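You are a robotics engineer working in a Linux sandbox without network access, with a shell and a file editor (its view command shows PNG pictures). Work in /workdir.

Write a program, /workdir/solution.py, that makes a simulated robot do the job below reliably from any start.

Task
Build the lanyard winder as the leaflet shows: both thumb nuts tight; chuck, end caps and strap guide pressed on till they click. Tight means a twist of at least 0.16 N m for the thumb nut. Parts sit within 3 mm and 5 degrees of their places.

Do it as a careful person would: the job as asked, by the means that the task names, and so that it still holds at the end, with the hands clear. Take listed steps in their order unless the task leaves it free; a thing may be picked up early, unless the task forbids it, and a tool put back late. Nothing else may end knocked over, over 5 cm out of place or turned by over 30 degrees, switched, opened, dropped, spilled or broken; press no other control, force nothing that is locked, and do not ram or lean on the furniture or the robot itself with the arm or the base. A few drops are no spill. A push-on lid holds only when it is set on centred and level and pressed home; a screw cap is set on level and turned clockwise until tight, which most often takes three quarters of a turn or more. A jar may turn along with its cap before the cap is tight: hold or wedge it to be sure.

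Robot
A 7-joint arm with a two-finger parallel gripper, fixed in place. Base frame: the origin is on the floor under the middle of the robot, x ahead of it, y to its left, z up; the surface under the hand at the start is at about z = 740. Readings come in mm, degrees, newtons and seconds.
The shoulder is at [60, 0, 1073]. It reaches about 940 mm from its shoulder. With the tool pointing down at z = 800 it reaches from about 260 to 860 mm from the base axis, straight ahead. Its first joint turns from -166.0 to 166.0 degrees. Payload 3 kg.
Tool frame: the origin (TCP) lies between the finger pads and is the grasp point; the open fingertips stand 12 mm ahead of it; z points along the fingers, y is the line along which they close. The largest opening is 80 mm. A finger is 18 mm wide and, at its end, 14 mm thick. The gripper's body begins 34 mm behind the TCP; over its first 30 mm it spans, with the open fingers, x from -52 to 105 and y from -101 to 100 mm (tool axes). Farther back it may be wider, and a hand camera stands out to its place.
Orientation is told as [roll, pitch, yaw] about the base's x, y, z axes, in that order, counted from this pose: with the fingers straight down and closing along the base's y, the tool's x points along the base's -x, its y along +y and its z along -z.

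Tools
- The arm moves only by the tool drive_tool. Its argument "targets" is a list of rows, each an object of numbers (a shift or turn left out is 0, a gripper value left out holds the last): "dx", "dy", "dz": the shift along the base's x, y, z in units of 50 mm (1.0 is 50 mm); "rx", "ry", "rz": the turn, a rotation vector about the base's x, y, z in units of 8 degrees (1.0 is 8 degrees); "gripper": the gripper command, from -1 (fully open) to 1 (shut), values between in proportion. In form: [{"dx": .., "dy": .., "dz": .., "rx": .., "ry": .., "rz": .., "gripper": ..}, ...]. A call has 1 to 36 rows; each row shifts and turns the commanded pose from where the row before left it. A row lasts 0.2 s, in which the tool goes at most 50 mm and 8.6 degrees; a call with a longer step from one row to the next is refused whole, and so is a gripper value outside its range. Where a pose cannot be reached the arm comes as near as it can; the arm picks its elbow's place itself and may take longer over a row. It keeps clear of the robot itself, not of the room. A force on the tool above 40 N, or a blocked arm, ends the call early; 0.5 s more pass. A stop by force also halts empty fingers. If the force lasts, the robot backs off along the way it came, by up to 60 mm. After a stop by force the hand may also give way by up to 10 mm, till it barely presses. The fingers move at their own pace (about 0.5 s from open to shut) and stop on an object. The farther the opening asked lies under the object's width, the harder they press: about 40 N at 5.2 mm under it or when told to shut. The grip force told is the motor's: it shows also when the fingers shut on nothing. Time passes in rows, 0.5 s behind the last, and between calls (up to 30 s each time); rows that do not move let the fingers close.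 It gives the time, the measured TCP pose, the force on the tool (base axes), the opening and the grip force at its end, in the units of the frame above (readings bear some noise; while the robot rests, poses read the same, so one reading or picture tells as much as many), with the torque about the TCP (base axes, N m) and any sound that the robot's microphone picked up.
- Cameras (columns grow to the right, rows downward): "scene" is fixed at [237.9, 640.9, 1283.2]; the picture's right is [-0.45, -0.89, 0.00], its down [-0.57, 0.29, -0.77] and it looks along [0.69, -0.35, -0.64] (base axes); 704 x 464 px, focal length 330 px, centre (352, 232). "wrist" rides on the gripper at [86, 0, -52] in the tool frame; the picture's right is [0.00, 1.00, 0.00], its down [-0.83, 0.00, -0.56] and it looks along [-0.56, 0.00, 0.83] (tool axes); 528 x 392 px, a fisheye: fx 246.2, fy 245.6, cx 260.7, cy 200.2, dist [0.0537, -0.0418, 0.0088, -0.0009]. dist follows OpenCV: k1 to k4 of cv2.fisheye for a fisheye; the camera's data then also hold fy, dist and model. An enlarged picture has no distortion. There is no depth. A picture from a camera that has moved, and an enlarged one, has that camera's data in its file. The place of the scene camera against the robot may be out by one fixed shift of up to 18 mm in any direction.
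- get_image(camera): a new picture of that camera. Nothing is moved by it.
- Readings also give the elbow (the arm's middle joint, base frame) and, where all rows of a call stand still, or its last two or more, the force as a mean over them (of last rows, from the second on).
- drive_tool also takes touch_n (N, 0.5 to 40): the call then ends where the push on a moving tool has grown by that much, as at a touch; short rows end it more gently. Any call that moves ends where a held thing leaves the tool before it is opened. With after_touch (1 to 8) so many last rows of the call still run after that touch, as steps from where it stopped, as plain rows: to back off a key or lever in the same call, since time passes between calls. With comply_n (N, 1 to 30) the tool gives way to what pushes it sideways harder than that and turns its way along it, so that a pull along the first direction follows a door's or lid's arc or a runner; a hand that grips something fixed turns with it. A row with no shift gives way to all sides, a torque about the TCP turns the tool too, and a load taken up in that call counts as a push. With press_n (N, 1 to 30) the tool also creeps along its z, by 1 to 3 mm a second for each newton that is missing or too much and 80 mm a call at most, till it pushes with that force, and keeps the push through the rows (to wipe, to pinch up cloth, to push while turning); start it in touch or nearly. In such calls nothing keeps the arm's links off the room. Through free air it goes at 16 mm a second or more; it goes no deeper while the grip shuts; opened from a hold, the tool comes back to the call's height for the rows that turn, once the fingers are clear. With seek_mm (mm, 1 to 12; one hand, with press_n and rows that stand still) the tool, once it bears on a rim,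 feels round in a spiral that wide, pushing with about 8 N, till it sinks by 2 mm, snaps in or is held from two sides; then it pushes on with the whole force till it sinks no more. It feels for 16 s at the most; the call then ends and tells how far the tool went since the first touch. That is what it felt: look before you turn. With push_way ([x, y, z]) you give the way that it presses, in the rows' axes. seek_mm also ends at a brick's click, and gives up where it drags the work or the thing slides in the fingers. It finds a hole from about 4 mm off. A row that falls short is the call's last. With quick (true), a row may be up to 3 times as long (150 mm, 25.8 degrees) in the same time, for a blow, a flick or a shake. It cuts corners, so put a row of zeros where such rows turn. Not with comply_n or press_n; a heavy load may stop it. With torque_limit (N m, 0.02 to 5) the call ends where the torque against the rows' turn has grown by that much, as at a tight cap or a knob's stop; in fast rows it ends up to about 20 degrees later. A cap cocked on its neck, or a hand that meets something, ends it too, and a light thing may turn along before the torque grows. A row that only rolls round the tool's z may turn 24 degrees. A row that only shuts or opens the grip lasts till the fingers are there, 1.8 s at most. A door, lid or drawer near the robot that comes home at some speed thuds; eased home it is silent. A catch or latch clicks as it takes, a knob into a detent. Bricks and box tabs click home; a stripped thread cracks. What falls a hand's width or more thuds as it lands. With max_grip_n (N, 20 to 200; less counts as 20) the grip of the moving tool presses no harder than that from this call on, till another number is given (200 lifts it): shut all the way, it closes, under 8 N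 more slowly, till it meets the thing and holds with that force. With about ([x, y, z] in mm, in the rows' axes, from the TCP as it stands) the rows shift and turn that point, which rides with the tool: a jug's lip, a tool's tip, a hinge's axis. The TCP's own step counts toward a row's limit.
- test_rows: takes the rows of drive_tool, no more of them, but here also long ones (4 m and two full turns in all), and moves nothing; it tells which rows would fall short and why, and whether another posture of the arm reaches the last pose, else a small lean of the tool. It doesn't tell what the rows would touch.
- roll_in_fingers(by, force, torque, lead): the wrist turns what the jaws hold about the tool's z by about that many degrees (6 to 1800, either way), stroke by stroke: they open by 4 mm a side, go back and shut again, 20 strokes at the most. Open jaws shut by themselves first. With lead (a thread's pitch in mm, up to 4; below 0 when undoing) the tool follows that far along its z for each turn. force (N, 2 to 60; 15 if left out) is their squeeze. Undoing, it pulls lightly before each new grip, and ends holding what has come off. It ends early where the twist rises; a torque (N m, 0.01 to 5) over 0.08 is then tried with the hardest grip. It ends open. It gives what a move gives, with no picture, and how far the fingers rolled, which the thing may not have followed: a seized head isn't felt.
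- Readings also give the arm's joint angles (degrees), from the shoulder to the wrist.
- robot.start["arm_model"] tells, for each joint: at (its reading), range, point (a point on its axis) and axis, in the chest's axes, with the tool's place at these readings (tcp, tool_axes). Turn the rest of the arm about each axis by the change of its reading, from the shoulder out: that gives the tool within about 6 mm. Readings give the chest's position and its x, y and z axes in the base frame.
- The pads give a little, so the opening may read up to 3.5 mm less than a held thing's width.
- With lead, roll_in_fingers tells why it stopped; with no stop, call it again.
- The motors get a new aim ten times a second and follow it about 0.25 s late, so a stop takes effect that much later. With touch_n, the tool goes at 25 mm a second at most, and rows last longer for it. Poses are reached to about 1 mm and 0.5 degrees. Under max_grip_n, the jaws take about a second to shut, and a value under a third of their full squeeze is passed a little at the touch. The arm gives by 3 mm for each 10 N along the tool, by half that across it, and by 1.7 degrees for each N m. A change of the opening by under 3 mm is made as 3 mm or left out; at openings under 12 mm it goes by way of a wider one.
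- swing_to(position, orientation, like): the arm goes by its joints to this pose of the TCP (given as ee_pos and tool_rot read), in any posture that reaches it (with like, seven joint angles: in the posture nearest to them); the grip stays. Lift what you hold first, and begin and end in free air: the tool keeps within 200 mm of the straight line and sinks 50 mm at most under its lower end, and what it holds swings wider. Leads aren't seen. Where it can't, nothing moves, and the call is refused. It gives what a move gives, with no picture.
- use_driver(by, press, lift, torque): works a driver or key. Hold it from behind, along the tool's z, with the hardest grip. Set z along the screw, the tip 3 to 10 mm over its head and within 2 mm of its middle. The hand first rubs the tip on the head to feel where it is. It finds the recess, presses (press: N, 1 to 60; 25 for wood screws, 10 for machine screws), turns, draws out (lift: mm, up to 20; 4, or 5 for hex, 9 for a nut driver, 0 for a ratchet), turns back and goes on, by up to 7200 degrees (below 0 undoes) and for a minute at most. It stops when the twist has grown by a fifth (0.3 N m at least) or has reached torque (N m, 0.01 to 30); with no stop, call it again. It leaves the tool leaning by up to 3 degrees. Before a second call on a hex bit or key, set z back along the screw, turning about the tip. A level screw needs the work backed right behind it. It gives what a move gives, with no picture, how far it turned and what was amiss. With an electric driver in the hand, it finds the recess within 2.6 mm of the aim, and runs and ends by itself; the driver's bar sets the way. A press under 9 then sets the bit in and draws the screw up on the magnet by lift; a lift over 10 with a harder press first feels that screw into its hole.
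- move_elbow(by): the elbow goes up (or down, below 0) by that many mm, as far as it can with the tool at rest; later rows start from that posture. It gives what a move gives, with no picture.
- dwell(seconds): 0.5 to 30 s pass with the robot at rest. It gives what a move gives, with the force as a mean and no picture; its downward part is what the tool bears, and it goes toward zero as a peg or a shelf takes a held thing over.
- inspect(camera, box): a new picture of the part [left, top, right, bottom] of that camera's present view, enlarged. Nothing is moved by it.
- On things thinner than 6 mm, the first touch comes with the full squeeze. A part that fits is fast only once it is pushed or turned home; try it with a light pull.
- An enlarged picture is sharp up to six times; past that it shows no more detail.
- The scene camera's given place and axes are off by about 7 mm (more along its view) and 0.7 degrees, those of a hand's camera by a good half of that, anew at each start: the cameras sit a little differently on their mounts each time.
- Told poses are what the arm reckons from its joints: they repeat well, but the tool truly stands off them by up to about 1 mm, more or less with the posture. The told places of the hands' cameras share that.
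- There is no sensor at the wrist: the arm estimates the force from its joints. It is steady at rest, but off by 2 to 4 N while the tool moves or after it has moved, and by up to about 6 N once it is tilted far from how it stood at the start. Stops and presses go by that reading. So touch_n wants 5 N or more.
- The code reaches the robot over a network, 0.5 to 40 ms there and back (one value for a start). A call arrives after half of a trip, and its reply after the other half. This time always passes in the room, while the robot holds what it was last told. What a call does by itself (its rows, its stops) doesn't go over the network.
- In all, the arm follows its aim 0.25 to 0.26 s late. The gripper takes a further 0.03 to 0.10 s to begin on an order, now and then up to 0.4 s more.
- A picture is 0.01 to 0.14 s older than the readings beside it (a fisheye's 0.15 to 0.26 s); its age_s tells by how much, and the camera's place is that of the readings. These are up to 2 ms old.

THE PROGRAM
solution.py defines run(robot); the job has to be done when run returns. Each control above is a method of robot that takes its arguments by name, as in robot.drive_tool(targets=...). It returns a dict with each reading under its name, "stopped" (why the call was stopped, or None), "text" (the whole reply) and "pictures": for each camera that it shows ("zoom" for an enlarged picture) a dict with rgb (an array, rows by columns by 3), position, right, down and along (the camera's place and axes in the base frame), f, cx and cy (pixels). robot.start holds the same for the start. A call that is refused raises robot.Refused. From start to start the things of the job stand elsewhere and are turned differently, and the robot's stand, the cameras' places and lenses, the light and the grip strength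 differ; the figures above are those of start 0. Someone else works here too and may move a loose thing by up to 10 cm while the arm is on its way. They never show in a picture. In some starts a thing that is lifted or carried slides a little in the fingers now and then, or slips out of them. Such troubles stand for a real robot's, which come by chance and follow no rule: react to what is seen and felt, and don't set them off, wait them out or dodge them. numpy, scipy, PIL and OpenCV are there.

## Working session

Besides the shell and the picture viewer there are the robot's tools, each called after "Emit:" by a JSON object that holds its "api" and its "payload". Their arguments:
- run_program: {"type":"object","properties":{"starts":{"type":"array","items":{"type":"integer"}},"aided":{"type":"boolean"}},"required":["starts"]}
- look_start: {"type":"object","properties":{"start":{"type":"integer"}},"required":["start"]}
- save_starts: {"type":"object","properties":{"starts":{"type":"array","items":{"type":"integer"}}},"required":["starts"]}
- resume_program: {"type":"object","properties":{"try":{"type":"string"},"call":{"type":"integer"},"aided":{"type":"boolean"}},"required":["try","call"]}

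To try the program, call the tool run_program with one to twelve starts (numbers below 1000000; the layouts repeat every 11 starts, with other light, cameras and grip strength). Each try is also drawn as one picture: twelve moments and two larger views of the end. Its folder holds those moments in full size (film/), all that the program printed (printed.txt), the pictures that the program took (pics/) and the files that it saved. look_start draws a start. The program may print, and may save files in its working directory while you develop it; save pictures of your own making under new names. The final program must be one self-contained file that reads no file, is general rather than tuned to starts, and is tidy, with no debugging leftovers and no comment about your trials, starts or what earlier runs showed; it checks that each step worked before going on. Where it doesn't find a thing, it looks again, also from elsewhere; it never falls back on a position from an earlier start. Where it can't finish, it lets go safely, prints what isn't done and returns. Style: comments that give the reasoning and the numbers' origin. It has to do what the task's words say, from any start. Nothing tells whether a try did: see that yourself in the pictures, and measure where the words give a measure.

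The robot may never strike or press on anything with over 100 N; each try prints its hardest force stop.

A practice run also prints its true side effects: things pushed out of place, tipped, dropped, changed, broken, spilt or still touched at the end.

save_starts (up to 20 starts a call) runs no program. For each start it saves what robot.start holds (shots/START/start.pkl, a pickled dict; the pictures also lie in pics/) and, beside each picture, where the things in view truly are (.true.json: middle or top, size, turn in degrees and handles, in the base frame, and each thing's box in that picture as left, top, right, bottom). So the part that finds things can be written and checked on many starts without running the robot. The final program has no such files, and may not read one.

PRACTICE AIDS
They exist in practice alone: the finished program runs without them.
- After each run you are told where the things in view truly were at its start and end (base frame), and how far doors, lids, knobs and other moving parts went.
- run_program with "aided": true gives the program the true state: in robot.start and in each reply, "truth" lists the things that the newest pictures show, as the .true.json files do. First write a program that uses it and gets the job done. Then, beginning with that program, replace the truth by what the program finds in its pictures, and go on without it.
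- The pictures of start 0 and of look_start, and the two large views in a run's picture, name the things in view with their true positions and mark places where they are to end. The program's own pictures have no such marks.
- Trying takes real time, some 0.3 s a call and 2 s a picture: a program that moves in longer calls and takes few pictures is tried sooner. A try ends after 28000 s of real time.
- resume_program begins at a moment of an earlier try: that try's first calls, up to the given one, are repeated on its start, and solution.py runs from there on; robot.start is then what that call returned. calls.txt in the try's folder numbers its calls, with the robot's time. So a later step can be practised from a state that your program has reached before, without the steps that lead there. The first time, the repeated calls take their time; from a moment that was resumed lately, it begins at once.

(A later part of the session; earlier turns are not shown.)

```bash
cd /workdir && cat src/80_job.py
```

```text
# ---------------------------------------------------------------- the job

TRIES = 8  # A slip or a part that has been moved costs a step two or three tries.


class Job:
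    """Looks, fetches and fits, and checks each step before the next."""

    def __init__(self, robot):
        self.arm = Arm(robot)
        self.scene = Scene(self.arm.shoulder)
        self.held = None  # The part in the fingers, with its pose in the tool's frame.
        self.width = 0.0  # That part's width between the pads.
        self.tried = None  # The last step whose part has been brought over its post.
        self.passed_over = []  # The middles of parts that the hand could not get at in the present try.
        self.in_vain = []  # Where a part has been sought, or reached for, since one last came to hand.
        # A picture that shows too little can also fail a fit by its numbers; a fresh look mends that too.
        self.troubles = (Setback, robot.Refused, ValueError, IndexError, cv2.error)

    # ------------------------------------------------ getting about

    def boxes(self):
        boxes = hand_boxes(self.arm.opening)
        return np.concatenate([boxes, boxes_round(self.held.kind, self.held.pose)]) if self.held else boxes

    def check_hold(self):
        """The pads give by up to 3.5 mm; jaws that have shut further have lost the part."""
        if self.held and self.arm.opening < self.width - 4.5:
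            part, self.held = self.held, None
            place = self.scene.surface_under(apply(self.arm.pose @ part.pose, part.kind.middle))
            self.scene.loose.append(Part(part.kind, part.kind.resting(place, 0)))
            # Jaws that haven't met have caught the part by a thin end, or a post: neither may be carried off.
            if self.arm.opening > 3:
                self.lower_and_open()
            raise Slipped(f'the {part.kind.name} left the fingers')

    def lower_and_open(self):
        """Lowers what is between the jaws by feel, just where it is, lets go and comes back up."""
        arm, height = self.arm, self.arm.height
        arm.feel(raised(arm.aim, self.scene.table - height))
        self.held = None
        arm.grip(self.width + 8)
        self.lift(max(height - arm.height, 2))

    def travel(self, goal):
        """Goes to a pose in free air by a way that has been checked for room."""
        legs = route(self.scene, self.arm.pose, goal, self.boxes())
        if legs is None:
            raise Setback('there is no clear way')
        for end, step in legs:
            arrived = self.descend(end, step) if end[2, 3] < self.arm.height - 3 else self.arm.move(end, step)
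            self.check_hold()
            if not arrived or np.linalg.norm(difference(self.arm.pose, end)[0]) > 12:
                raise Setback(f'the arm was held up ({self.arm.reply["stopped"]})')

    def descend(self, end, step):
        """A leg downward; tells whether it got to its end.

        The tallest part is 50 mm high and may have been moved under the hand unseen, so from 55 mm over
        the table on the hand goes at 20 mm a second and stops at a touch.
        """
        arm = self.arm
        drop = arm.height - end[2, 3]
        if drop > 20:
            arm.raise_elbow()
        low = self.scene.table + 55 - apply(end, box_corners(self.boxes()))[..., 2].min()
        if low <= 0:
            return arm.move(end, step)
        return (low >= drop or arm.move(between(end, arm.aim, low / drop), step)) and arm.move(end, 4, touch_n=10)

    def lift(self, height):
        """Straight up, and gently at first, since the hand may be close to things."""
        start = self.arm.aim
        self.arm.drive([raised(start, rise) for rise in (2, 5, *np.arange(10, height, 10), height) if rise <= height])
        self.check_hold()

    # ------------------------------------------------ looking

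    def survey(self):
        """Finds the plate, the leaflet, the table's ends and the parts, and calibrates the camera."""
        arm, scene = self.arm, self.scene
        self.find_plate()
        # The leaflet's top is 270 mm up and behind the plate; this pose is 350 mm up and in front of both.
        back = scene.plate @ turn(z=180 * (scene.plate[:2, 1] @ (scene.plate[:2, 3] - arm.shoulder[:2]) < 0))
        arm.move(tool_pose(apply(back, (0, -150, 350)), heading(back[:, 1])), 40)
        arm.rest()
        wide, whole = arm.look(), arm.enlarge(apply(back, (0, 0, 30)), 240)
        scene.plate = fit_plate(whole, PLATE, scene.plate)[0]
        scene.leaflet = search_pose(wide, [LEAFLET_RULES], back @ shift(y=190),
                                    [(200, 7), (110, 5), None, None, None, (20, 2)], axes=back, blur=1.5)[0]
        # The table is some 1200 mm long.
        scene.ends = [self.find_end(wide, back @ turn(z=side) @ shift(x=600), 250, 15) for side in (0, 180)]
        # Views from both sides and from above tell the camera's true mount from the plate's place.
        views = [whole]
        for x, yaw, lean in ((-40, 40, 0), (100, 40, 0), (60, 0, 28), (100, -40, 0), (-40, -40, 0)):
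            point = apply(scene.plate, (x, 0, 50))
            pose = aimed_at(point, 290, heading(back[:, 1]) + yaw, lean)
            if scene.clearance([pose], self.boxes())[0] > 20:
                self.travel(pose)
                arm.rest()
                views.append(arm.enlarge(point, 90))
        mount, plate, agreement = calibrate(views, arm.mount, scene.plate)
        if agreement < 0.55:
            raise Setback('the pictures of the plate do not agree')
        arm.mount, scene.plate = mount, plate
        scene.leaflet = search_pose(whole, [LEAFLET_RULES], scene.leaflet,
                                    [(12, 1), (12, 1), None, None, None, (2.5, 0.25)], axes=back, blur=1)[0]
        for side in (0, 1):
            frame = back @ shift(y=-20) @ turn(z=180 * side)
            self.travel(aimed_at(apply(frame, (270, 0, 0)), 480, heading(back[:, 1]), 14))
            arm.rest()
            scene.ends[side] = self.find_end(arm.look(), scene.ends[side], 40, 3)
            for x in (130, 430):
                self.take_in(arm.enlarge(apply(frame, (x, 0, 0)), 250))

    def find_plate(self):
        """Looks for the plate from high up, straight ahead and then to either side."""
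        arm, finds = self.arm, []
        arm.grip(80)
        arm.move(moved_to(arm.pose, (*arm.pose[:2, 3], TABLE + 380)), 30)
        for yaw in (0, -45, 45):
            arm.move(turn(z=yaw) @ tool_pose((380, 0, TABLE + 380), 0), 40)
            arm.rest()
            finds.append(find_plate(arm.look(), TABLE))
            if finds[-1][1] > 0.65:
                break
        self.scene.plate, share = max(finds, key=lambda find: find[1])
        if share < 0.25:
            raise Setback('the plate is not in sight')

    def check_plate(self):
        """Makes sure that the winder stands where it stood; if it doesn't, finds it anew."""
        arm, scene = self.arm, self.scene
        middle = apply(scene.plate, (0, 0, 30))
        if not self.go_to_see(middle, 400):
            return
        view = arm.enlarge(middle, 260)
        plate, agreement = fit_plate(view, scene.winder, scene.plate)
        if agreement < 0.4:
            plate, agreement = fit_plate(view, scene.winder, find_plate(arm.look(), scene.table)[0])
        # One picture from this far places the posts to 1.2 mm, so a smaller change than 2 mm isn't believed.
        posts = [(*step.post, 0) for step in STEPS]
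        if agreement > 0.4 and abs(apply(plate, posts) - apply(scene.plate, posts)).max() > 2:
            for part in scene.mounted:
                part.put(plate @ inverse(scene.plate) @ part.pose)
            scene.plate = plate

    @staticmethod
    def find_end(view, guess, slack, swing):
        return search_pose(view, [TABLE_END], guess, [(slack, 2.5), None, None, None, None, (swing, 0.5)],
                           axes=guess, blur=0.8)[0]

    def take_in(self, view):
        """Brings the list of loose parts up to date with a picture; gives those that it shows."""
        sighting = Sighting(view, self.scene, self.held)
        found = sighting.parts()
        unseen = [part for part in self.scene.loose if part.kind in self.scene.unmounted() and not sighting.shows(part)]
        for part in found[:]:
            # A part cut by the picture's rim or half hidden is known better from before.
            for twin in [old for old in unseen if np.linalg.norm(old.middle - part.middle) < 8 + old.kind.radius]:
                if twin.score > part.score and not sighting.shows(part):
                    found.remove(part)
                    break
                unseen.remove(twin)
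        self.scene.loose = unseen + found
        return found

    def go_to_see(self, point, distance, variant=0):
        """Brings the camera to rest where it sees a point; tells whether there is such a place."""
        for pose in viewpoints(self.scene, point, distance, self.boxes(), variant):
            if route(self.scene, self.arm.pose, pose, self.boxes()) is not None:
                self.travel(pose)
                self.arm.raise_elbow()
                self.arm.rest()
                return True
        return False

    def look_at(self, point, radius=130, variant=0):
        """Goes to look at what lies round a point; gives the parts seen."""
        return self.take_in(self.arm.enlarge(point, radius)) if self.go_to_see(point, 2.2 * radius, variant) else []

    def track_down(self, kind, spot):
        """Looks round a spot till all parts of a kind are accounted for; a lost one may lean on something."""
        scene, views = self.scene, []

        def doubtful(part):
            """Whether a find near the spot is a poor match, or has led nowhere before."""
            tried = any(math.dist(point, part.middle) < 15 for point in self.in_vain)
            return part.kind is kind and math.dist(part.middle, spot) < 200 and (part.score < 1.0 or tried)

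        for variant in range(3):
            if self.go_to_see(spot, 380, variant):
                views.append(self.arm.enlarge(spot, 180))
                self.take_in(views[-1])
                sure = [part for part in scene.loose if part.kind is kind and not doubtful(part)]
                if len(sure) >= scene.unmounted().count(kind):
                    return
        others = [part for part in scene.loose if doubtful(part) and not part.askew]
        scene.loose = [part for part in scene.loose if not doubtful(part)]
        found = find_askew(views, scene, kind, spot) if len(views) > 1 else None
        scene.loose += [found] if found else others

    def known(self, kind):
        """The loose parts of a kind, but for those passed over; the sure and near ones come first."""
        parts = [part for part in self.scene.loose
                 if part.kind is kind and all(math.dist(part.middle, point) > 8 for point in self.passed_over)]
        return sorted(parts, key=lambda part: (part.score < 0.95, math.dist(part.middle, self.arm.pose[:3, 3])))

    def revisit(self, kind):
        """Goes to look at the known parts of a kind, since they may have been moved; gives one that is there."""
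        for variant in range(4):
            known = self.known(kind)
            if not known:
                break
            aim = known[0]
            if aim.askew:
                return aim
            seen = self.look_at(aim.middle, variant=variant)
            if aim in self.scene.loose:
                self.scene.loose.remove(aim)
            # A part far from the picture's middle is seen less well, so it gets a look of its own.
            near = [part for part in self.known(kind) if part in seen and math.dist(part.middle, aim.middle) < 70]
            if near:
                return min(near, key=lambda part: math.dist(part.middle, aim.middle))
            self.in_vain.append(aim.middle)
        return None

    def find(self, kind):
        """A loose part of this kind, just seen: where one was last seen, near there, or anywhere; or None."""
        plate = self.scene.plate
        sweep = [apply(plate, (way * x, y, 0)) for y, way in ((-170, 1), (110, -1)) for x in range(-450, 451, 225)]
        searches = [partial(self.track_down, kind, part.middle) for part in self.known(kind)[:1]]
        searches += [partial(self.look_at, point, 200) for point in sweep]
        searches += [partial(self.track_down, kind, apply(plate, (x, 0, 0))) for x in (-110, 110)]
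        searches += [partial(self.look_at, point, 200, variant=1) for point in sweep]
        part = self.revisit(kind)
        while part is None and searches:
            search = searches.pop(0)
            search()
            part = self.revisit(kind)
        return part

    # ------------------------------------------------ fetching

    def look_closely(self, part, grasp):
        """The grasp's pose as a last look from just above has it; None if the part lies otherwise than it seemed."""
        arm, scene, kind = self.arm, self.scene, part.kind
        arm.rest()
        view = arm.enlarge(part.middle, np.hypot(kind.radius, kind.height / 2) + 16)
        pose, edges, _ = max(attitudes(view, scene, kind, part.middle, 6), key=lambda fit: fit[1] - fit[2])
        # From this close a part's edges agree by 0.55 or more, and chance edges by 0.35 at most.
        if edges < 0.42:
            raise Setback(f'the {kind.name} is no longer where it was seen')
        # The grasp follows the part; it turns with it only where flat faces or the crank's handle matter.
        swing = 0.0
        if not part.upright and tilt_of(part.pose) < 160:
            swing = wrap(heading(pose[:, 2]) - heading(part.pose[:, 2]), 360 / (1 + kind.either_way))
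        elif kind in (CRANK, CHUCK, GUIDE):
            swing = wrap(heading(pose[:, 0]) - heading(part.pose[:, 0]), kind.period)
        if abs(swing) > 8 or abs(tilt_of(pose) - tilt_of(part.pose)) > 20:
            part.put(pose)
            return None
        change = shift(*apply(pose, kind.middle)) @ turn(z=swing) @ shift(*-part.middle)
        part.put(pose if kind.teeth and part.upright else change @ part.pose)
        return change @ grasp.tool

    def pick(self, part, grasp):
        """Takes a part, unless it turns out to lie otherwise than it seemed; tells whether it is held."""
        arm, scene, kind = self.arm, self.scene, part.kind
        scene.shunned.append(grasp.tool)
        arm.grip(grasp.opening)
        self.travel(hover_over(part, grasp))
        tool = grasp.tool if part.askew else self.look_closely(part, grasp)
        if tool is None:
            scene.shunned.pop()
            return False
        if not (arm.move(raised(tool, hover_over(part, grasp)[2, 3] - tool[2, 3] - 4), 4, touch_n=10)
                and arm.move(raised(tool, 5), 4, touch_n=10)):
            raise Setback(f'the hand met something on its way to the {kind.name}')
        if not arm.feel(tool):
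            arm.move(raised(arm.pose, 1), 1)
        arm.close()
< truncated lines 285-338 >
...     if not arm.feel(raised(touch.tool, -10), 5):
            # The arm gives by 2 to 5 mm for each 10 N, so this presses with 6 to 13 N.
            arm.move(raised(arm.aim, -3), 1.5)
            arm.move(shift(*way) @ arm.aim, 2.5, touch_n=20)
            part.put(shift(*way) @ part.pose)
        self.lift(30)

    def fetch(self, step):
        """Ends holding an upright part of the step's kind so that it can go on to its post."""
        self.passed_over, part = [], None
        for _ in range(10):
            part = part or self.find(step.kind)
            if part is None:
                self.scene.shunned.clear()
                raise Setback(f'no {step.kind.name} ' + ('lies within reach' if self.passed_over else 'is to be seen'))
            self.in_vain.append(part.middle)
            grasp = plan(self.scene, part, step)
            if grasp is None:
                dragging = plan_to_drag(self.scene, part)
                if dragging:
                    self.drag(part, *dragging)
                else:
                    self.passed_over.append(part.middle)
            elif not self.pick(part, grasp):
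                continue
            elif grasp.drop is None:
                return
            else:
                self.put_down(grasp.drop, grasp.rest, grasp.opening)
            part = None
        raise Setback(f'the {step.kind.name} would not come to hand')

    def set_aside(self):
        """Puts the held part down on a free place, in the resting attitude nearest to its own."""
        part = Part(self.held.kind, self.arm.pose @ self.held.pose)
        grasp = Grasp(self.arm.pose, self.width, min(self.width + 14, 80))
        grasp.drop = grasp.rest = settled(part)
        if plan_to_set_down(self.scene, part, [grasp], lambda pose: True) is None:
            raise Setback(f'there is no place to put the {part.kind.name} down')
        self.put_down(grasp.drop, grasp.rest, grasp.opening)

    # ------------------------------------------------ fitting

    def line_up(self, step):
        """Brings the held part to just over its post, from one picture of both; gives its seat."""
        arm, kind = self.arm, step.kind
        for _ in range(3):
            before = self.held.pose
            seat = best_seat(self.scene, step, before, self.width + 8)[0]
            if seat is None:
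                raise Setback(f'the {kind.name} is held so that it cannot go on')
            self.travel(raised(seat, step.rise + 14) @ inverse(before))
            arm.rest()
            view = arm.enlarge(apply(seat, (0, 0, step.rise + 8)), kind.radius + 45)
            self.check_hold()
            if self.see_held(view) < 0.28:
                raise Setback(f'the {kind.name} is not seen in the fingers')
            if np.linalg.norm(np.r_[difference(before, self.held.pose)]) < 4:
                break
        else:
            raise Setback(f'the {kind.name} keeps sliding in the fingers')
        plate, agreement = winder_in(view, self.scene, step.post, [(kind.solids, view.tool @ self.held.pose)])
        if agreement < 0.3:
            raise Setback('the winder is not where it was')
        seat = plate @ inverse(self.scene.plate) @ seat
        for height in (8, 3):
            if not arm.move(raised(seat, step.rise + height) @ inverse(self.held.pose), 2, touch_n=8):
                raise Setback(f'the {kind.name} met something over its post')
        return seat

    def slide_on(self, step, seat):
        """Lowers the held part on to its post till it is home, or at its thread or its catch."""
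        arm, kind = self.arm, step.kind
        home = (seat @ inverse(self.held.pose))[2, 3]
        # The thread takes the nut 8 mm over its seat, and a catch holds a part 1 to 2 mm over it. Gears and
        # rollers run loose and sink the last millimetres by themselves, while a bush may sit tight.
        near = 9.5 if kind is NUT else 1.5 if kind is BUSH else 3.5
        for force, twist in ((8, 1), (8, -2), (14, 3), (20, -4)):
            arm.feel(raised(arm.aim, home - 2 - arm.height), 7)
            self.check_hold()
            touch, short = arm.pose[:3, 3], arm.height - home
            if short < near:
                return
            if kind in (WHITE, BLUE) and 4.5 < short < 14:
                # Tooth stands on tooth, 10 mm up: try a fifth of the pitch further, to either side in turn.
                axis = arm.aim @ self.held.pose
                arm.move(raised(axis, 2) @ turn(z=twist * kind.period / 5) @ inverse(self.held.pose), 3)
            else:
                arm.seek(force)
                self.check_hold()
                # The search is 5 mm wide, while a part that has sunk beside its post is at least 10 mm off it.
                if math.dist((arm.pose @ self.held.pose)[:2, 3], seat[:2, 3]) > 7.5:
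                    raise Setback(f'the {kind.name} has strayed from its post')
                # The picture may misjudge the part's height in the fingers by 3 mm. Within that, a part that
                # neither sinks nor gives way sideways is on its post, and as far down as it goes.
                seated = short < near + 3 and math.dist(touch, arm.pose[:3, 3]) < 1.5
                if seated or arm.height - home < near:
                    return
        if arm.height - home > step.rise - 3.5:
            raise Setback(f'the {kind.name} does not find its post')

    def push(self, forces):
        """Pushes straight down, harder each time, till a snap is heard; ends with the load taken off."""
        arm = self.arm
        for force in (*forces, 12):
            # The push that overcomes the catch may stop a millimetre short, so a light one follows it.
            snapped = arm.snapped
            force = 12 if snapped else force
            # The arm gives by 5 mm for each 10 N at this reach. A stop takes the load off by itself.
            goal = raised(arm.aim, -4 - force / 2)
            if arm.feel(goal, force):
                arm.aim = goal
                arm.move(arm.pose, 5)
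            if snapped:
                break

    def withdraw(self, step):
        """Lifts the hand till the fingertips, or what they hold, clear the post and the part on it."""
        top = max(step.entry, step.foot + step.kind.height) + self.scene.table
        lowest = Part(step.kind, self.arm.pose @ self.held.pose).bottom if self.held else self.arm.height - 13
        self.lift(max(top + 15 - lowest, 5))

    def put_on(self, step):
        """Puts the held part on its post, pushes it home if it has a catch, and lets go."""
        arm, kind = self.arm, step.kind
        self.tried = step
        seat = self.line_up(step)
        arm.snapped = False
        try:
            self.slide_on(step, seat)
            if kind in PUSH_FITS:
                self.push((14, 22, 29))
            self.held = None
        finally:
            if self.held is None:
                arm.grip(self.width + 8 + 5 * (kind is ROLLER))
            self.withdraw(step)

    def see_mounted(self, step):
        """The part's pose on its post and its height over its seat; None if three looks don't show it there."""
        arm, kind = self.arm, step.kind
        point = apply(self.scene.plate, (*step.post, step.foot + kind.height / 2))
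        for variant in range(3):
            if variant == 0 and np.linalg.norm(arm.pose[:3, 3] - point) < 70:
                arm.grip(max(arm.opening, 50))
                arm.rest()
            elif not self.go_to_see(point, 200, variant):
                continue
            pose, above, agreement = seen_on_post(arm.enlarge(point, kind.radius + 40), self.scene, step)
            # A part that is there agrees by 0.55 or more, a bare post by 0.2 at most.
            if agreement > 0.36:
                return pose, above
        return None

    def come_down_to(self, step, tool):
        """Brings the empty hand to a pose on the step's post from straight above; tells whether the way was free."""
        top = self.scene.table + max(step.entry, step.foot + step.kind.height) + 10 * (step.kind is NUT)
        self.travel(raised(tool, max(top + 22 - tool[2, 3], 5)))
        return self.arm.move(tool, 3, touch_n=8)

    def press_down(self, step, pose):
        """Presses on a part's top with the fingertips, harder than the pads can hold it; tells whether it got to."""
        arm, kind = self.arm, step.kind
        opening = 0 if kind in PUSH_FITS else 10 if kind is ROLLER else 14
        tool = best_turn(self.scene, step, tool_pose(apply(pose, (0, 0, kind.height + 12.2)), heading(pose[:, 0])),
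                         hand_boxes(opening))
        if tool is None:
            raise Setback(f'there is no room to press on the {kind.name}')
        arm.grip(opening)
        if not self.come_down_to(step, raised(tool, 5)):
            return False
        # No catch takes more than about 25 N, so a part that has borne 36 N without a sound was home already.
        arm.snapped = False
        arm.feel(raised(tool, -3))
        self.push((20, 30, 36) if kind in PUSH_FITS else (25,))
        return True

    def turn_wheel(self, step, pose, angle):
        """Turns the crank wheel on its post by an angle, with a light hold on its hub."""
        arm, wheel = self.arm, Part(step.kind, pose)
        for grasp in roomy(self.scene, wheel, grasps_of(wheel, (0,)))[:1]:
            arm.grip(grasp.opening)
            if self.come_down_to(step, grasp.tool):
                arm.grip(0, 20)
                arm.move(moved_to(turn(z=angle) @ arm.aim, arm.aim[:3, 3]), 3)
                arm.grip(grasp.opening, 20)

    def tighten(self, step, pose, above):
        """Screws down a nut that stands `above` mm over its seat; tells whether the twist rose to TWIST."""
        arm = self.arm
        # Held 17 mm over its foot, the fingers' wider part passes over the crank's handle. Their tips
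        # don't, so the strokes keep to a third of a turn that has room for the open jaws.
        home = tool_pose(apply(pose, (0, 0, 17 - above)), heading(self.scene.plate[:, 0]))
        start = best_turn(self.scene, step, home, hand_boxes(46, 29.5), STROKE)
        if start is None:
            raise Setback('there is no room to turn the thumb nut')
        arm.grip(42)
        if not self.come_down_to(step, raised(start, above)):
            return False
        stops = 0
        for _ in range(round((above + 5) / LEAD * 360 / STROKE)):
            reply = arm.note(arm.robot.roll_in_fingers(by=STROKE, force=20, torque=TWIST, lead=LEAD))
            # One stop may be a false alarm; a tight nut stops the next stroke too.
            stops = stops + 1 if 'rose to the torque' in reply['text'] else 0
            if stops == 2:
                return True
            above = max(above - LEAD * reply['fingers rolled'] / 360, -0.5)
            # The stroke has centred the hand on the nut.
            start = moved_to(start, (*arm.pose[:2, 3], start[2, 3]))
            arm.roll_back(wrap(heading(start[:, 0]) - heading(arm.aim[:, 0]) - 90) + 90)
            arm.move(raised(start, above), 5)
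        return False

    def fit(self, step):
        """Gets a part on to its post, makes it fast, and checks in a picture that it sits at its place."""
        kind = step.kind
        # After a setback over the post, the part may have come down on it all the same.
        if self.tried is not step or self.see_mounted(step) is None:
            self.fetch(step)
            self.put_on(step)
        fast = self.arm.snapped if kind in PUSH_FITS else kind is not NUT
        for remedies_left in (3, 2, 1, 0):
            seen = self.see_mounted(step)
            if seen is None:
                raise Setback(f'the {kind.name} is not on its post')
            pose, above = seen
            # A look round after a setback may have taken this very part for a loose one.
            self.scene.loose = [part for part in self.scene.loose if math.dist(part.middle[:2], pose[:2, 3]) > 12]
            # The crank wheel may swing by some degrees as it is let go; the leaflet has its handle along the plate.
            swing = heading((inverse(self.scene.plate) @ pose)[:, 0])
            if kind is CRANK and abs(swing) > 1.5 and remedies_left > 1:
                self.turn_wheel(step, pose, -swing)
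            # The picture gives the height to 0.8 mm, and 3 mm are allowed.
            elif fast and abs(above) < 2.2:
                self.scene.mounted.append(Part(kind, raised(pose, -above)))
                self.scene.winder += [solid.placed(*step.post, step.foot) for solid in kind.solids]
                self.arm.snapped = False
                return
            elif remedies_left:
                fast = self.tighten(step, pose, above) if kind is NUT else self.press_down(step, pose)
            self.withdraw(step)
        raise Unfinished(f'the {kind.name} is on its post, but would not go home')

    # ------------------------------------------------ the whole job

    def recover(self):
        """Frees the hand after a setback and looks at what lies under it."""
        arm = self.arm
        arm.rest()
        try:
            self.check_hold()
        except Slipped:
            pass
        spot = self.scene.surface_under(arm.pose[:3, 3])
        if self.held:
            self.set_aside()
        if self.scene.off_plate(spot) < 0:
            self.check_plate()
        self.track_down(self.scene.unmounted()[0], spot)

    def persist(self, name, task):
        """Tries a task again and again, with a fresh look in between."""
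        for attempt in range(TRIES):
            try:
                if attempt and self.scene.ends:
                    self.recover()
                return task()
            except self.troubles as trouble:
                print(f'{name}: {trouble}')
        raise Unfinished(f'{name} failed {TRIES} times')

    def let_go(self):
        """Puts the held part down on a free place or, failing that, where it is."""
        try:
            self.set_aside()
        except self.troubles:
            if self.held:
                self.lower_and_open()

    def leave(self):
        """Frees the hand and takes it up and away, in front of the winder."""
        plate = self.scene.plate
        try:
            if self.held:
                self.let_go()
            if self.scene.ends:
                self.travel(tool_pose(apply(plate, (0, -140, 260)), heading(plate[:, 1])))
        except self.troubles as trouble:
            print(f'on leaving: {trouble}')


def run(robot):
    job = Job(robot)
    try:
        job.persist('the first look round', job.survey)
        for step in STEPS:
            job.persist(step.name, partial(job.fit, step))
    except Unfinished as trouble:
        print(f'Stopped: {trouble}. Not done:', '; '.join(step.name for step in STEPS[len(job.scene.mounted):]))
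    else:
        print('The winder is built: every part was seen on its seat, the nuts are tight and the push fits are home.')
    job.leave()
```

```bash
cd /workdir && cat src/70_plans.py; grep -n "out of reach" runs/049_start226/log.txt | head -3
```

```text
# ---------------------------------------------------------------- planning

# Where an upright part is held, as (the TCP's height over its foot, its width there). The fingertips,
# 12.2 mm ahead, stay just above the table, a gear's disc, the roller's lower flange or the chuck's
# shoulder. Bush and strap guide are held high, so that the palm clears the posts and the end caps.
HOLDS = {BUSH: (16.0, 22), CRANK: (24.0, 25.8), WHITE: (24.0, 25.8), BLUE: (24.0, 25.8), NUT: (17.0, 29.5),
         CHUCK: (34.5, 12.5), ROLLER: (17.5, 22), CAP: (15.0, 16), GUIDE: (30.0, 20)}
# Where a part that is not upright is held, as (a height on its axis, its width there), and how far
# from upright it may be let go: under two thirds of the angle at which it would tip.
SIDE_HOLDS = {BUSH: (5.5, 22, 40), WHITE: (5, 53, 45), BLUE: (5, 47, 40), NUT: (9, 29.5, 34), CHUCK: (33, 70, 13),
              ROLLER: (14, 22, 28), CAP: (8, 16, 30), GUIDE: (24, 20, 10)}
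LEAST_GAP = 2.5  # Poses are reached to 1 mm, and things are found to about as much.
PUSH_FITS = (CHUCK, CAP, GUIDE)
# A thumb nut sinks by 1.5 mm a turn. It is tightened to half as much again as the 0.16 N m asked for,
# which is still under the 0.3 N m at which the pads of a weak grip slip on it.
LEAD, TWIST, STROKE = 1.5, 0.24, 110


class Step:
    """A part to fit: on which post, the height of that post's top, and that of the part's foot once home."""

    def __init__(self, kind, where, post, entry, foot):
        self.kind, self.post, self.entry, self.foot, self.rise = kind, post, entry, foot, entry - foot
        self.name = f'{kind.name} on {where}'


# The leaflet's steps in their order. Heights are over the table.
STEPS = (
    [Step(BUSH, f'gear post {k + 1}', GEAR_POSTS[k], entry, 14) for k, entry in enumerate((62, 62, 49))]
    + [Step(kind, f'gear post {k + 1}', GEAR_POSTS[k], entry, 25)
       for k, (kind, entry) in enumerate(((CRANK, 62), (WHITE, 62), (BLUE, 49)))]
    + [Step(NUT, f'gear post {k + 1}', GEAR_POSTS[k], 62, 50.3) for k in (0, 1)]
    + [Step(CHUCK, 'the blue gear', GEAR_POSTS[2], 57, 49)]
    + [Step(ROLLER, f'roller post {k + 1}', post, 110, 72) for k, post in enumerate(ROLLER_POSTS)]
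    + [Step(CAP, f'roller post {k + 1}', post, 110, 101) for k, post in enumerate(ROLLER_POSTS)]
    + [Step(GUIDE, 'the square post', GUIDE_POST, 70, 60)])


class Grasp:
    """A way to take a part: the tool's pose, the part's width there and the opening to come in with.

    If the part is only to be set down elsewhere, `drop` is its pose as it is let go and `rest` its pose
    after that, `lack` degrees further on.
    """

    def __init__(self, tool, width, opening):
        self.tool, self.width, self.opening = tool, width, opening
        self.drop = self.rest = None
        self.cost = self.lack = 0.0


def clear_of(tool, floor, opening):
    """The tool's pose, raised as far as the fingertips need to stay 1.5 mm over a floor."""
    lowest = tool[2, 3] + tool[2, 2] * 12.2 - abs(tool[2, 0]) * 9 - abs(tool[2, 1]) * (opening / 2 + 14.5)
    return raised(tool, max(0.0, floor + 1.5 - lowest))


def boxes_round(kind, pose):
    """Boxes in the tool's frame round a held part, in slices, since it may stand aslant of the fingers."""
    points = apply(pose, kind.cloud)
    slices = [points[abs(points[:, 0] - x) < 11] for x in np.arange(points[:, 0].min() + 8, points[:, 0].max() + 8, 16)]
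    return np.array([np.c_[part.min(0), part.max(0)] for part in slices if len(part)])


def gripped(part, tool):
    """A part's pose in the tool's frame once the jaws have shut and so have squared it."""
    pose = inverse(tool) @ part.pose
    if part.upright or tilt_of(part.pose) > 160:
        return turn(*np.degrees(np.cross(pose[:3, 2], unit(pose[:3, 2] * [1, 0, 1])))) @ pose
    return pose


def hover_over(part, grasp):
    """The pose over a grasp from which the part is looked at: the fingertips are 12 mm above it."""
    return clear_of(grasp.tool, part.top + 12, grasp.opening)


def seat_yaws(scene, step):
    """The turns against the plate in which a part may sit: as the leaflet shows, and gears in mesh."""
    kind = step.kind
    if not kind.period:
        return np.arange(0, 360, 10.0)
    first = 0.0
    if kind in (WHITE, BLUE):
        # The gears stand in a row along x: where the last one has a tooth, this one needs a gap.
        last = next(part for part in reversed(scene.mounted) if part.kind.teeth)
        teeth = heading((inverse(scene.plate) @ last.pose)[:, 0]) * last.kind.teeth.count
        first = 180 + (180 - wrap(teeth)) / kind.teeth.count
    return first + np.arange(round(360 / kind.period)) * kind.period


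def cramp(gap):
    """What a narrow gap counts against a plan; 14 mm are plenty."""
    return 2 * (14 - np.minimum(gap, 14))


def best_seat(scene, step, in_hand, opening):
    """The seat that suits hand and arm best for a part held at `in_hand`, and its cost; None if there is none."""
    seats = np.array([scene.plate @ shift(*step.post, step.foot) @ turn(z=yaw) for yaw in seat_yaws(scene, step)])
    tools = seats @ inverse(in_hand)
    boxes = hand_boxes(opening, HOLDS[step.kind][1])
    boxes[:2, 2, 1] -= 8  # The fingertips are meant to end close over the plate, the gears or a roller.
    gaps = np.minimum(*(scene.clearance(raised(tools, rise), boxes, step.post)
                        for rise in (0, step.rise + 14)))
    costs = np.where(gaps < LEAST_GAP, np.inf, cramp(gaps) + Posture(tools, scene.shoulder).strain)
    return (seats[costs.argmin()] if costs.min() < np.inf else None), costs.min()


def best_turn(scene, step, tool, boxes, sweep=0):
    """The tool's pose turned about the post to where it has most room while it sweeps clockwise; or None."""
    tools = np.array([moved_to(turn(z=-yaw) @ tool, tool[:3, 3]) for yaw in range(0, 360, 10)])
    gaps = scene.clearance(tools, boxes, step.post)
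    costs = np.where(gaps < LEAST_GAP, np.inf, cramp(gaps) + Posture(tools, scene.shoulder).strain)
    costs = np.mean([np.roll(costs, -k) for k in range(sweep // 10 + 1)], 0)
    return tools[costs.argmin()] if costs.min() < np.inf else None


def roomy(scene, part, grasps):
    """Those of a part's grasps that leave room all the way down and haven't failed; the easiest come first."""
    for failed in scene.shunned:
        grasps = [grasp for grasp in grasps if np.linalg.norm(np.r_[difference(grasp.tool, failed)]) > 14]
    handicaps = {grasp: grasp.cost for grasp in grasps}
    for share in (0, 0.5, 1):
        if not grasps:
            return []
        tools = np.array([raised(grasp.tool, share * (hover_over(part, grasp) - grasp.tool)[2, 3]) for grasp in grasps])
        gaps, sizes = np.zeros(len(grasps)), np.array([(grasp.opening, grasp.width) for grasp in grasps])
        for opening, width in np.unique(sizes, axis=0):
            alike = np.all(sizes == (opening, width), 1)
            # The crank's handle counts as an obstacle, so jaws that are to close on it are checked while open.
            boxes = hand_boxes(opening, None if part.kind is CRANK else width)
            gaps[alike] = scene.clearance(tools[alike], boxes, part)
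        for grasp, gap, strain in zip(grasps, gaps, Posture(tools, scene.shoulder).strain):
            grasp.cost = max(grasp.cost, handicaps[grasp] + cramp(gap) + strain + 0.3 * (180 - tilt_of(grasp.tool)))
        grasps = [grasp for grasp, gap in zip(grasps, gaps) if gap >= LEAST_GAP]
    return sorted(grasps, key=lambda grasp: grasp.cost)


def grasps_of(part, leans, rolls=(0,), play=14, pitch=10, anyhow=False):
    """The ways to close on a part: leaning and rolled by these angles, with this play between the jaws.

    Round parts are tried every `pitch` degrees. A lying part is taken across and the crank wheel by its hub;
    `anyhow` also allows the one to be taken end on and the other by its handle.
    """
    kind, grasps = part.kind, []
    yaws = np.arange(0, 360, pitch if kind.teeth or not kind.period else kind.period)
    height, width = (HOLDS if part.upright else SIDE_HOLDS)[kind][:2]
    if part.upright:
        holds = [((0, 0, height), width, yaws + 90 * (kind is CHUCK))]
        holds += [(HANDLE.at + (0, 0, 41), 12.4, yaws)] * (anyhow and kind is CRANK)
    elif tilt_of(part.pose) > 160:
        holds = [((0, 0, height), width, yaws + heading(part.pose[:, 0]))]
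    else:
        yaws = heading(part.pose[:, 2]) + np.array([0, 180])
        length = np.ptp(apply(part.pose, kind.hull) @ unit(part.pose[:3, 2] * [1, 1, 0]))
        holds = [((0, 0, height), width, yaws)] + [(kind.middle, length, yaws + 90)] * anyhow
    for point, width, yaws in holds:
        # The roller's jaws have to pass its upper flange.
        opening = min(width + play + 5 * (kind is ROLLER), 80)
        for yaw, lean, roll in itertools.product(yaws, leans, rolls):
            if part.upright:
                # The hand follows any slant of the part, and its fingertips keep their height for any lean.
                tool = raised(tool_pose(point, yaw, lean), 12.2 * (math.cos(math.radians(lean)) - 1)) @ turn(x=roll)
                tool = part.pose @ clear_of(tool, 10 * bool(kind.teeth), opening)
            else:
                tool = tool_pose(apply(part.pose, point), yaw, lean) @ turn(x=roll)
            grasps.append(Grasp(clear_of(tool, part.bottom + 1.2, opening), width, opening))
            grasps[-1].cost = 60 * abs(tool[2, 1])
    return grasps


def plan_to_fit(scene, part, step):
    """A grasp from above with which the part can go on to its post, or None."""
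    best = None
    for grasp in roomy(scene, part, grasps_of(part, (0, -5, 5, -10, 10)))[:40] if part.upright else []:
        if best and (grasp.cost + 4 >= best.cost or not part.kind.period):
            break
        grasp.cost += best_seat(scene, step, gripped(part, grasp.tool), grasp.opening - 6)[1]
        if grasp.cost < (best.cost if best else np.inf):
            best = grasp
    return best


def rate_places(scene, part, places):
    """The room that a part would have at each place, and a cost that also counts the reach and the way there."""
    points = scene.obstacles(part)[0]
    # Tall things and walls are in the way of the hand's body too, which is far wider than the fingers.
    tall = points[:, 2] > scene.table + 52
    room = (cdist(places[:, :2], points[:, :2]) - 60 * tall).min(1)
    room = np.minimum(room, scene.within_ends(places) - 100) - part.kind.radius
    # From 780 mm on, the hand has to lean outward to get there.
    reach = np.linalg.norm((places - scene.shoulder)[:, :2], axis=1)
    return room, (abs(reach - 560) / 4 + np.maximum(reach - 780, 0) - np.minimum(room, 110)
                  + np.linalg.norm(places - part.middle, axis=1) / 25)


def free_places(scene, part):
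    """Places on the table with room for the hand all round, within easy reach; the best come first."""
    places = apply(scene.plate, [(x, y, 0) for x in range(-480, 481, 30) for y in range(-320, 61, 30)])
    room, cost = rate_places(scene, part, places)
    chosen = []
    for k in np.argsort(cost):
        if room[k] > 20 and len(chosen) < 5 and all(np.linalg.norm(places[k] - other) > 70 for other in chosen):
            chosen.append(places[k])
    return chosen


def grounded(part, spin):
    """The part's pose once it is turned by `spin` and set on a floor at the origin."""
    pose = spin @ shift(*-part.middle) @ part.pose
    return raised(pose, -apply(pose, part.kind.hull)[:, 2].min())


def swung(part, tool, angle):
    """The same for a turn about the jaws' closing line."""
    return grounded(part, turn(*tool[:3, 1] * angle))


def settled(part):
    """The same for the least turn that brings the part into an attitude in which it can rest."""
    tilt = tilt_of(part.pose)
    rest = min(part.kind.tilts, key=lambda other: abs(other - tilt))
    return grounded(part, turn(*unit(np.cross([0, 0, 1], part.pose[:3, 2])) * (rest - tilt)))


def turn_overs(part):
    """Grasps with which the hand can bring a part upright, or from its head on to its side."""
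    kind, tilt, grasps = part.kind, tilt_of(part.pose), []
    most = SIDE_HOLDS[kind][2]
    for grasp in grasps_of(part, np.arange(-54, 55, 3)):
        if tilt > 160:
            angles = [180 - kind.lying, kind.lying - 180]
        else:
            angles = [math.copysign(tilt, np.cross(part.pose[:3, 2], [0, 0, 1]) @ grasp.tool[:3, 1])]
        for angle, lack in itertools.product(angles, (0, most / 2, most)):
            drop = swung(part, grasp.tool, angle - math.copysign(lack, angle))
            release = clear_of(drop @ inverse(part.pose) @ grasp.tool, 0, 0)
            if apply(release, HAND_CORNERS)[..., 2].min() > LEAST_GAP:
                option = Grasp(part.pose @ inverse(drop) @ release, grasp.width, grasp.opening)
                option.drop, option.rest, option.lack = drop, swung(part, grasp.tool, angle), lack
                grasps.append(option)
                break
    return grasps


def plan_to_set_down(scene, part, grasps, goes_on):
    """The first of these grasps with which the part can be set down so that it `goes_on`, or None."""
    places = free_places(scene, part)
    for grasp, place in itertools.product(grasps[:8], places):
        frames = np.array([shift(*place) @ turn(z=yaw) for yaw in range(0, 360, 15)])
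        tools = frames @ grasp.drop @ inverse(gripped(part, grasp.tool))
        gaps = np.minimum(*(scene.clearance(raised(tools, rise), hand_boxes(grasp.opening, grasp.width), part)
                            for rise in (0, 60)))
        for k in np.argsort(Posture(tools, scene.shoulder).strain + cramp(gaps))[:12]:
            if gaps[k] >= LEAST_GAP and goes_on(frames[k] @ grasp.rest):
                grasp.drop, grasp.rest = frames[k] @ grasp.drop, frames[k] @ grasp.rest
                return grasp
    return None


def plan(scene, part, step, depth=2):
    """The next grasp of a part on its way to its post: to fit it, to turn it over, or to bring it nearer."""
    def goes_on(pose):
        before = part.pose, part.askew
        part.put(pose)
        further = plan(scene, part, step, 0 if part.upright else 1)
        part.put(*before)
        return further is not None

    grasp = None if part.askew else plan_to_fit(scene, part, step)
    if grasp is None and depth > 0 and not part.upright:
        options = sorted(roomy(scene, part, turn_overs(part)), key=lambda option: option.cost + 0.5 * option.lack)
        grasp = plan_to_set_down(scene, part, options, goes_on)
    # In a tight spot the jaws come in narrower and may be rolled a little; the part then rolls with them.
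    for fineness in ({}, {'rolls': (0, -6, 6) if part.upright else (0,), 'play': 9, 'pitch': 6}):
        if grasp is None and depth > 1:
            options = roomy(scene, part, grasps_of(part, np.arange(-45, 46, 5), anyhow=True, **fineness))[:8]
            for option in options:
                option.drop = option.rest = settled(part)
            grasp = plan_to_set_down(scene, part, options, goes_on)
    return grasp


def touches_on(points, opening, yaws, leans, rolls):
    """Ways to set a fingertip on one of some points; the first point and a level hand are preferred."""
    touches = []
    for point, yaw, lean, roll in itertools.product(points, yaws, leans, rolls):
        tool = tool_pose(point, yaw, lean) @ turn(x=roll)
        # The lowest edge or corner of the fingertips, each 18 x 14 mm, is what touches.
        corner = np.sign(tool[2, :2].round(2)) * (9, 14 + opening / 2)
        touches.append(Grasp(tool @ shift(*corner, -12.2), opening, opening))
        touches[-1].cost = 3 * math.dist(point, points[0]) + abs(roll)
    return touches


def plan_to_drag(scene, part):
    """For a part that no grasp gets at: a pose with a fingertip on its top, and a shift toward room; or None."""
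    cloud = apply(part.pose, part.kind.cloud)
    top = part.middle.copy() if part.upright else apply(part.pose, (0, 0, SIDE_HOLDS[part.kind][0]))
    top[2] = cloud[np.linalg.norm((cloud - top)[:, :2], axis=1) < 15, 2].max()
    inward = unit((scene.shoulder - top) * [1, 1, 0])
    points = [top, top + min(part.kind.radius / 3, 10) * inward]
    if part.kind is CRANK:
        # At the end of the arm's reach, the near rim of its disc may be all that can be touched.
        points += [apply(part.pose, (0, 0, 10)) + apply(turn(z=side), 49 * inward) for side in (0, -30, 30)]
    shut = touches_on(points, 0, range(0, 360, 12), range(-48, 49, 12), (0, -12, 12, -24, 24))
    # Leant far out and turned aside, the wide open hand gets some 20 mm farther with one finger than the shut one.
    spread = touches_on(points, 80, heading(inward) + np.arange(-48, 49, 4), (44, 48, 52, 56), (-4, 4, -12, 12))
    touches = (roomy(scene, part, shut) or roomy(scene, part, spread))[:40]
    shifts = np.array([turn(z=way)[:3, 0] * length for way in range(0, 360, 15) for length in (35, 70)])
    others = scene.obstacles(part)[0]
    others = others[(others[:, 2] > part.bottom + 2) & (np.linalg.norm(others - top, axis=1) < 170)]
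    others = np.vstack([others, scene.shoulder])

    def gap(step):
        return min(cdist(cloud + step, others).min(), 7)

    for step in shifts[np.argsort(rate_places(scene, part, scene.surface_under(top) + shifts)[1])]:
        way = np.linspace(0, step, 8)[1:]
        if min(map(gap, way)) > gap(0) - 1:
            for touch in touches:
                if scene.clearance([shift(*x) @ touch.tool for x in way], hand_boxes(0), part).min() >= LEAST_GAP:
                    return touch, step
    return None


def route(scene, start, goal, boxes):
    """Legs from one pose to another as (end, row length in mm), as low and direct as leaves room; or None."""
    hub = apply(scene.plate, (0, -60, 0))
    ends = np.minimum(scene.clearance([start, goal], boxes, passing=True), 15)
    ends[ends == -99] = 0
    tried = {}

    def pace(first, last):
        """The row length for a leg, or 0: 15 mm of room are asked for, except over and near an end that has less."""
        key = np.round([first, last], 2).tobytes()
        if key not in tried:
            poses = np.array(glide(first, last, scene.shoulder, 16))
            gaps = scene.clearance(poses, boxes, passing=True)
            away = np.array([np.linalg.norm((poses - end)[:, :2, 3], axis=1) for end in (start, goal)])
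            at_ends = np.maximum(0.8 * ends - 1, ends - 2.5)
            wanted = np.minimum(15, (at_ends[:, None] + 0.03 * np.maximum(away - 50, 0)).min(0))
            # However tight an end is, only a way straight up or down may graze anything.
            if not np.allclose(raised(first, (last - first)[2, 3]), last, atol=0.01):
                wanted = np.maximum(wanted, LEAST_GAP)
            # An awkward posture at the start must not keep the arm from leaving it.
            leaving = (gaps == -99) & (np.linalg.norm((poses - start)[:, :3, 3], axis=1) < 60)
            tried[key] = 0 if np.any((gaps < wanted) & ~leaving) else float(np.clip(4 + 2 * gaps.min(), 12, 45))
        return tried[key]

    def way_out(pose, height, share, climb):
        """Up by `climb` at most, or back along the fingers, then up to `height`, drawn in by a share and righted."""
        first = raised(pose, np.clip(scene.table + height - pose[2, 3], 0, climb)) if climb else pose @ shift(z=-130)
        tilt, yaw = tilt_and_yaw(pose, scene.shoulder)
        point = first[:3, 3] + share * (hub - first[:3, 3])
        point[2] = max(scene.table + height, first[2, 3])
        return [first, shift(*point) @ turn(*tilt * max(0, 1 - 2 * share)) @ turn(z=yaw) @ DOWN]

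    def detour(way):
        return way[0] + sum(200 * share - climb / 10 for share, climb in way[1:])

    # The heights range from just over the loose parts to over the leaflet.
    exits = [(0, 400), (0.15, 400), (0.5, 400), (0.15, 15), (0.5, 15), (0, 0), (0.5, 0)]
    for height, out, back in sorted(itertools.product((95, 130, 165, 225, 315), exits, exits), key=detour):
        stops = [start]
        for pose in (*way_out(start, height, *out), *way_out(goal, height, *back)[::-1], goal):
            if not np.allclose(pose, stops[-1], atol=0.01):
                stops.append(pose)
        legs = list(zip(stops, stops[1:]))
        # The legs at the ends are shared by many ways, so they are tried first.
        if all(pace(*leg) for leg in legs[:2] + legs[::-1]):
            return [(last, pace(first, last)) for first, last in legs]
    return None


def aimed_at(point, distance, yaw, lean):
    """The tool's pose at which the camera looks at a point from this far."""
    pose = tool_pose((0, 0, 0), yaw, lean)
    return moved_to(pose, point - apply(pose @ TOLD_MOUNT, (0, 0, distance)))


def viewpoints(scene, point, distance, boxes, variant=0):
    """Poses with room to spare from which the camera sees a point past the leaflet; `variant` varies the side."""
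    bearing = heading(point - scene.shoulder) + (0, 40, -40)[variant % 3]
    leaflet = apply(scene.leaflet, LEAFLET_CLOUD)
    for farther, lean, yaw in itertools.product((1, 1.3, 1.6), (10, -8, -25), (0, 30, -30, 60, -60)):
        pose = aimed_at(point, farther * distance, bearing + yaw, lean)
        eye = (pose @ TOLD_MOUNT)[:3, 3]
        if scene.clearance([pose], boxes)[0] > 20 and cdist(np.linspace(point, eye, 20)[2:], leaflet).min() > 22:
            yield pose
44:  #36 move_elbow {by: 200} t46 P365.4 -257.4 941.3 R-0.1 10.0 -40.4 F1.5 -0.9 1.5 T0.08 0.14 -0.03 w80.0/0  out of reach, approached as far as the arm can: row 1 @j [4, -12, -44, 148, -10, 51, 8]
50:  #40 move_elbow {by: 200} t53 P364.0 -257.6 941.3 R-0.1 10.0 -40.4 F2.3 -0.8 1.5 T0.13 0.25 -0.1 w43.9/0  out of reach, approached as far as the arm can: row 1 @j [4, -12, -44, 148, -10, 51, 8]
52:  #42 move_elbow {by: 200} t60 P396.0 -284.0 836.6 R0.0 -21.0 140.2 F-0.1 0.8 -0.8 T-0.02 0.05 0.15 w43.9/0  out of reach, approached as far as the arm can: row 1 @j [-26, 17, -14, 134, 5, 51, -184]
```

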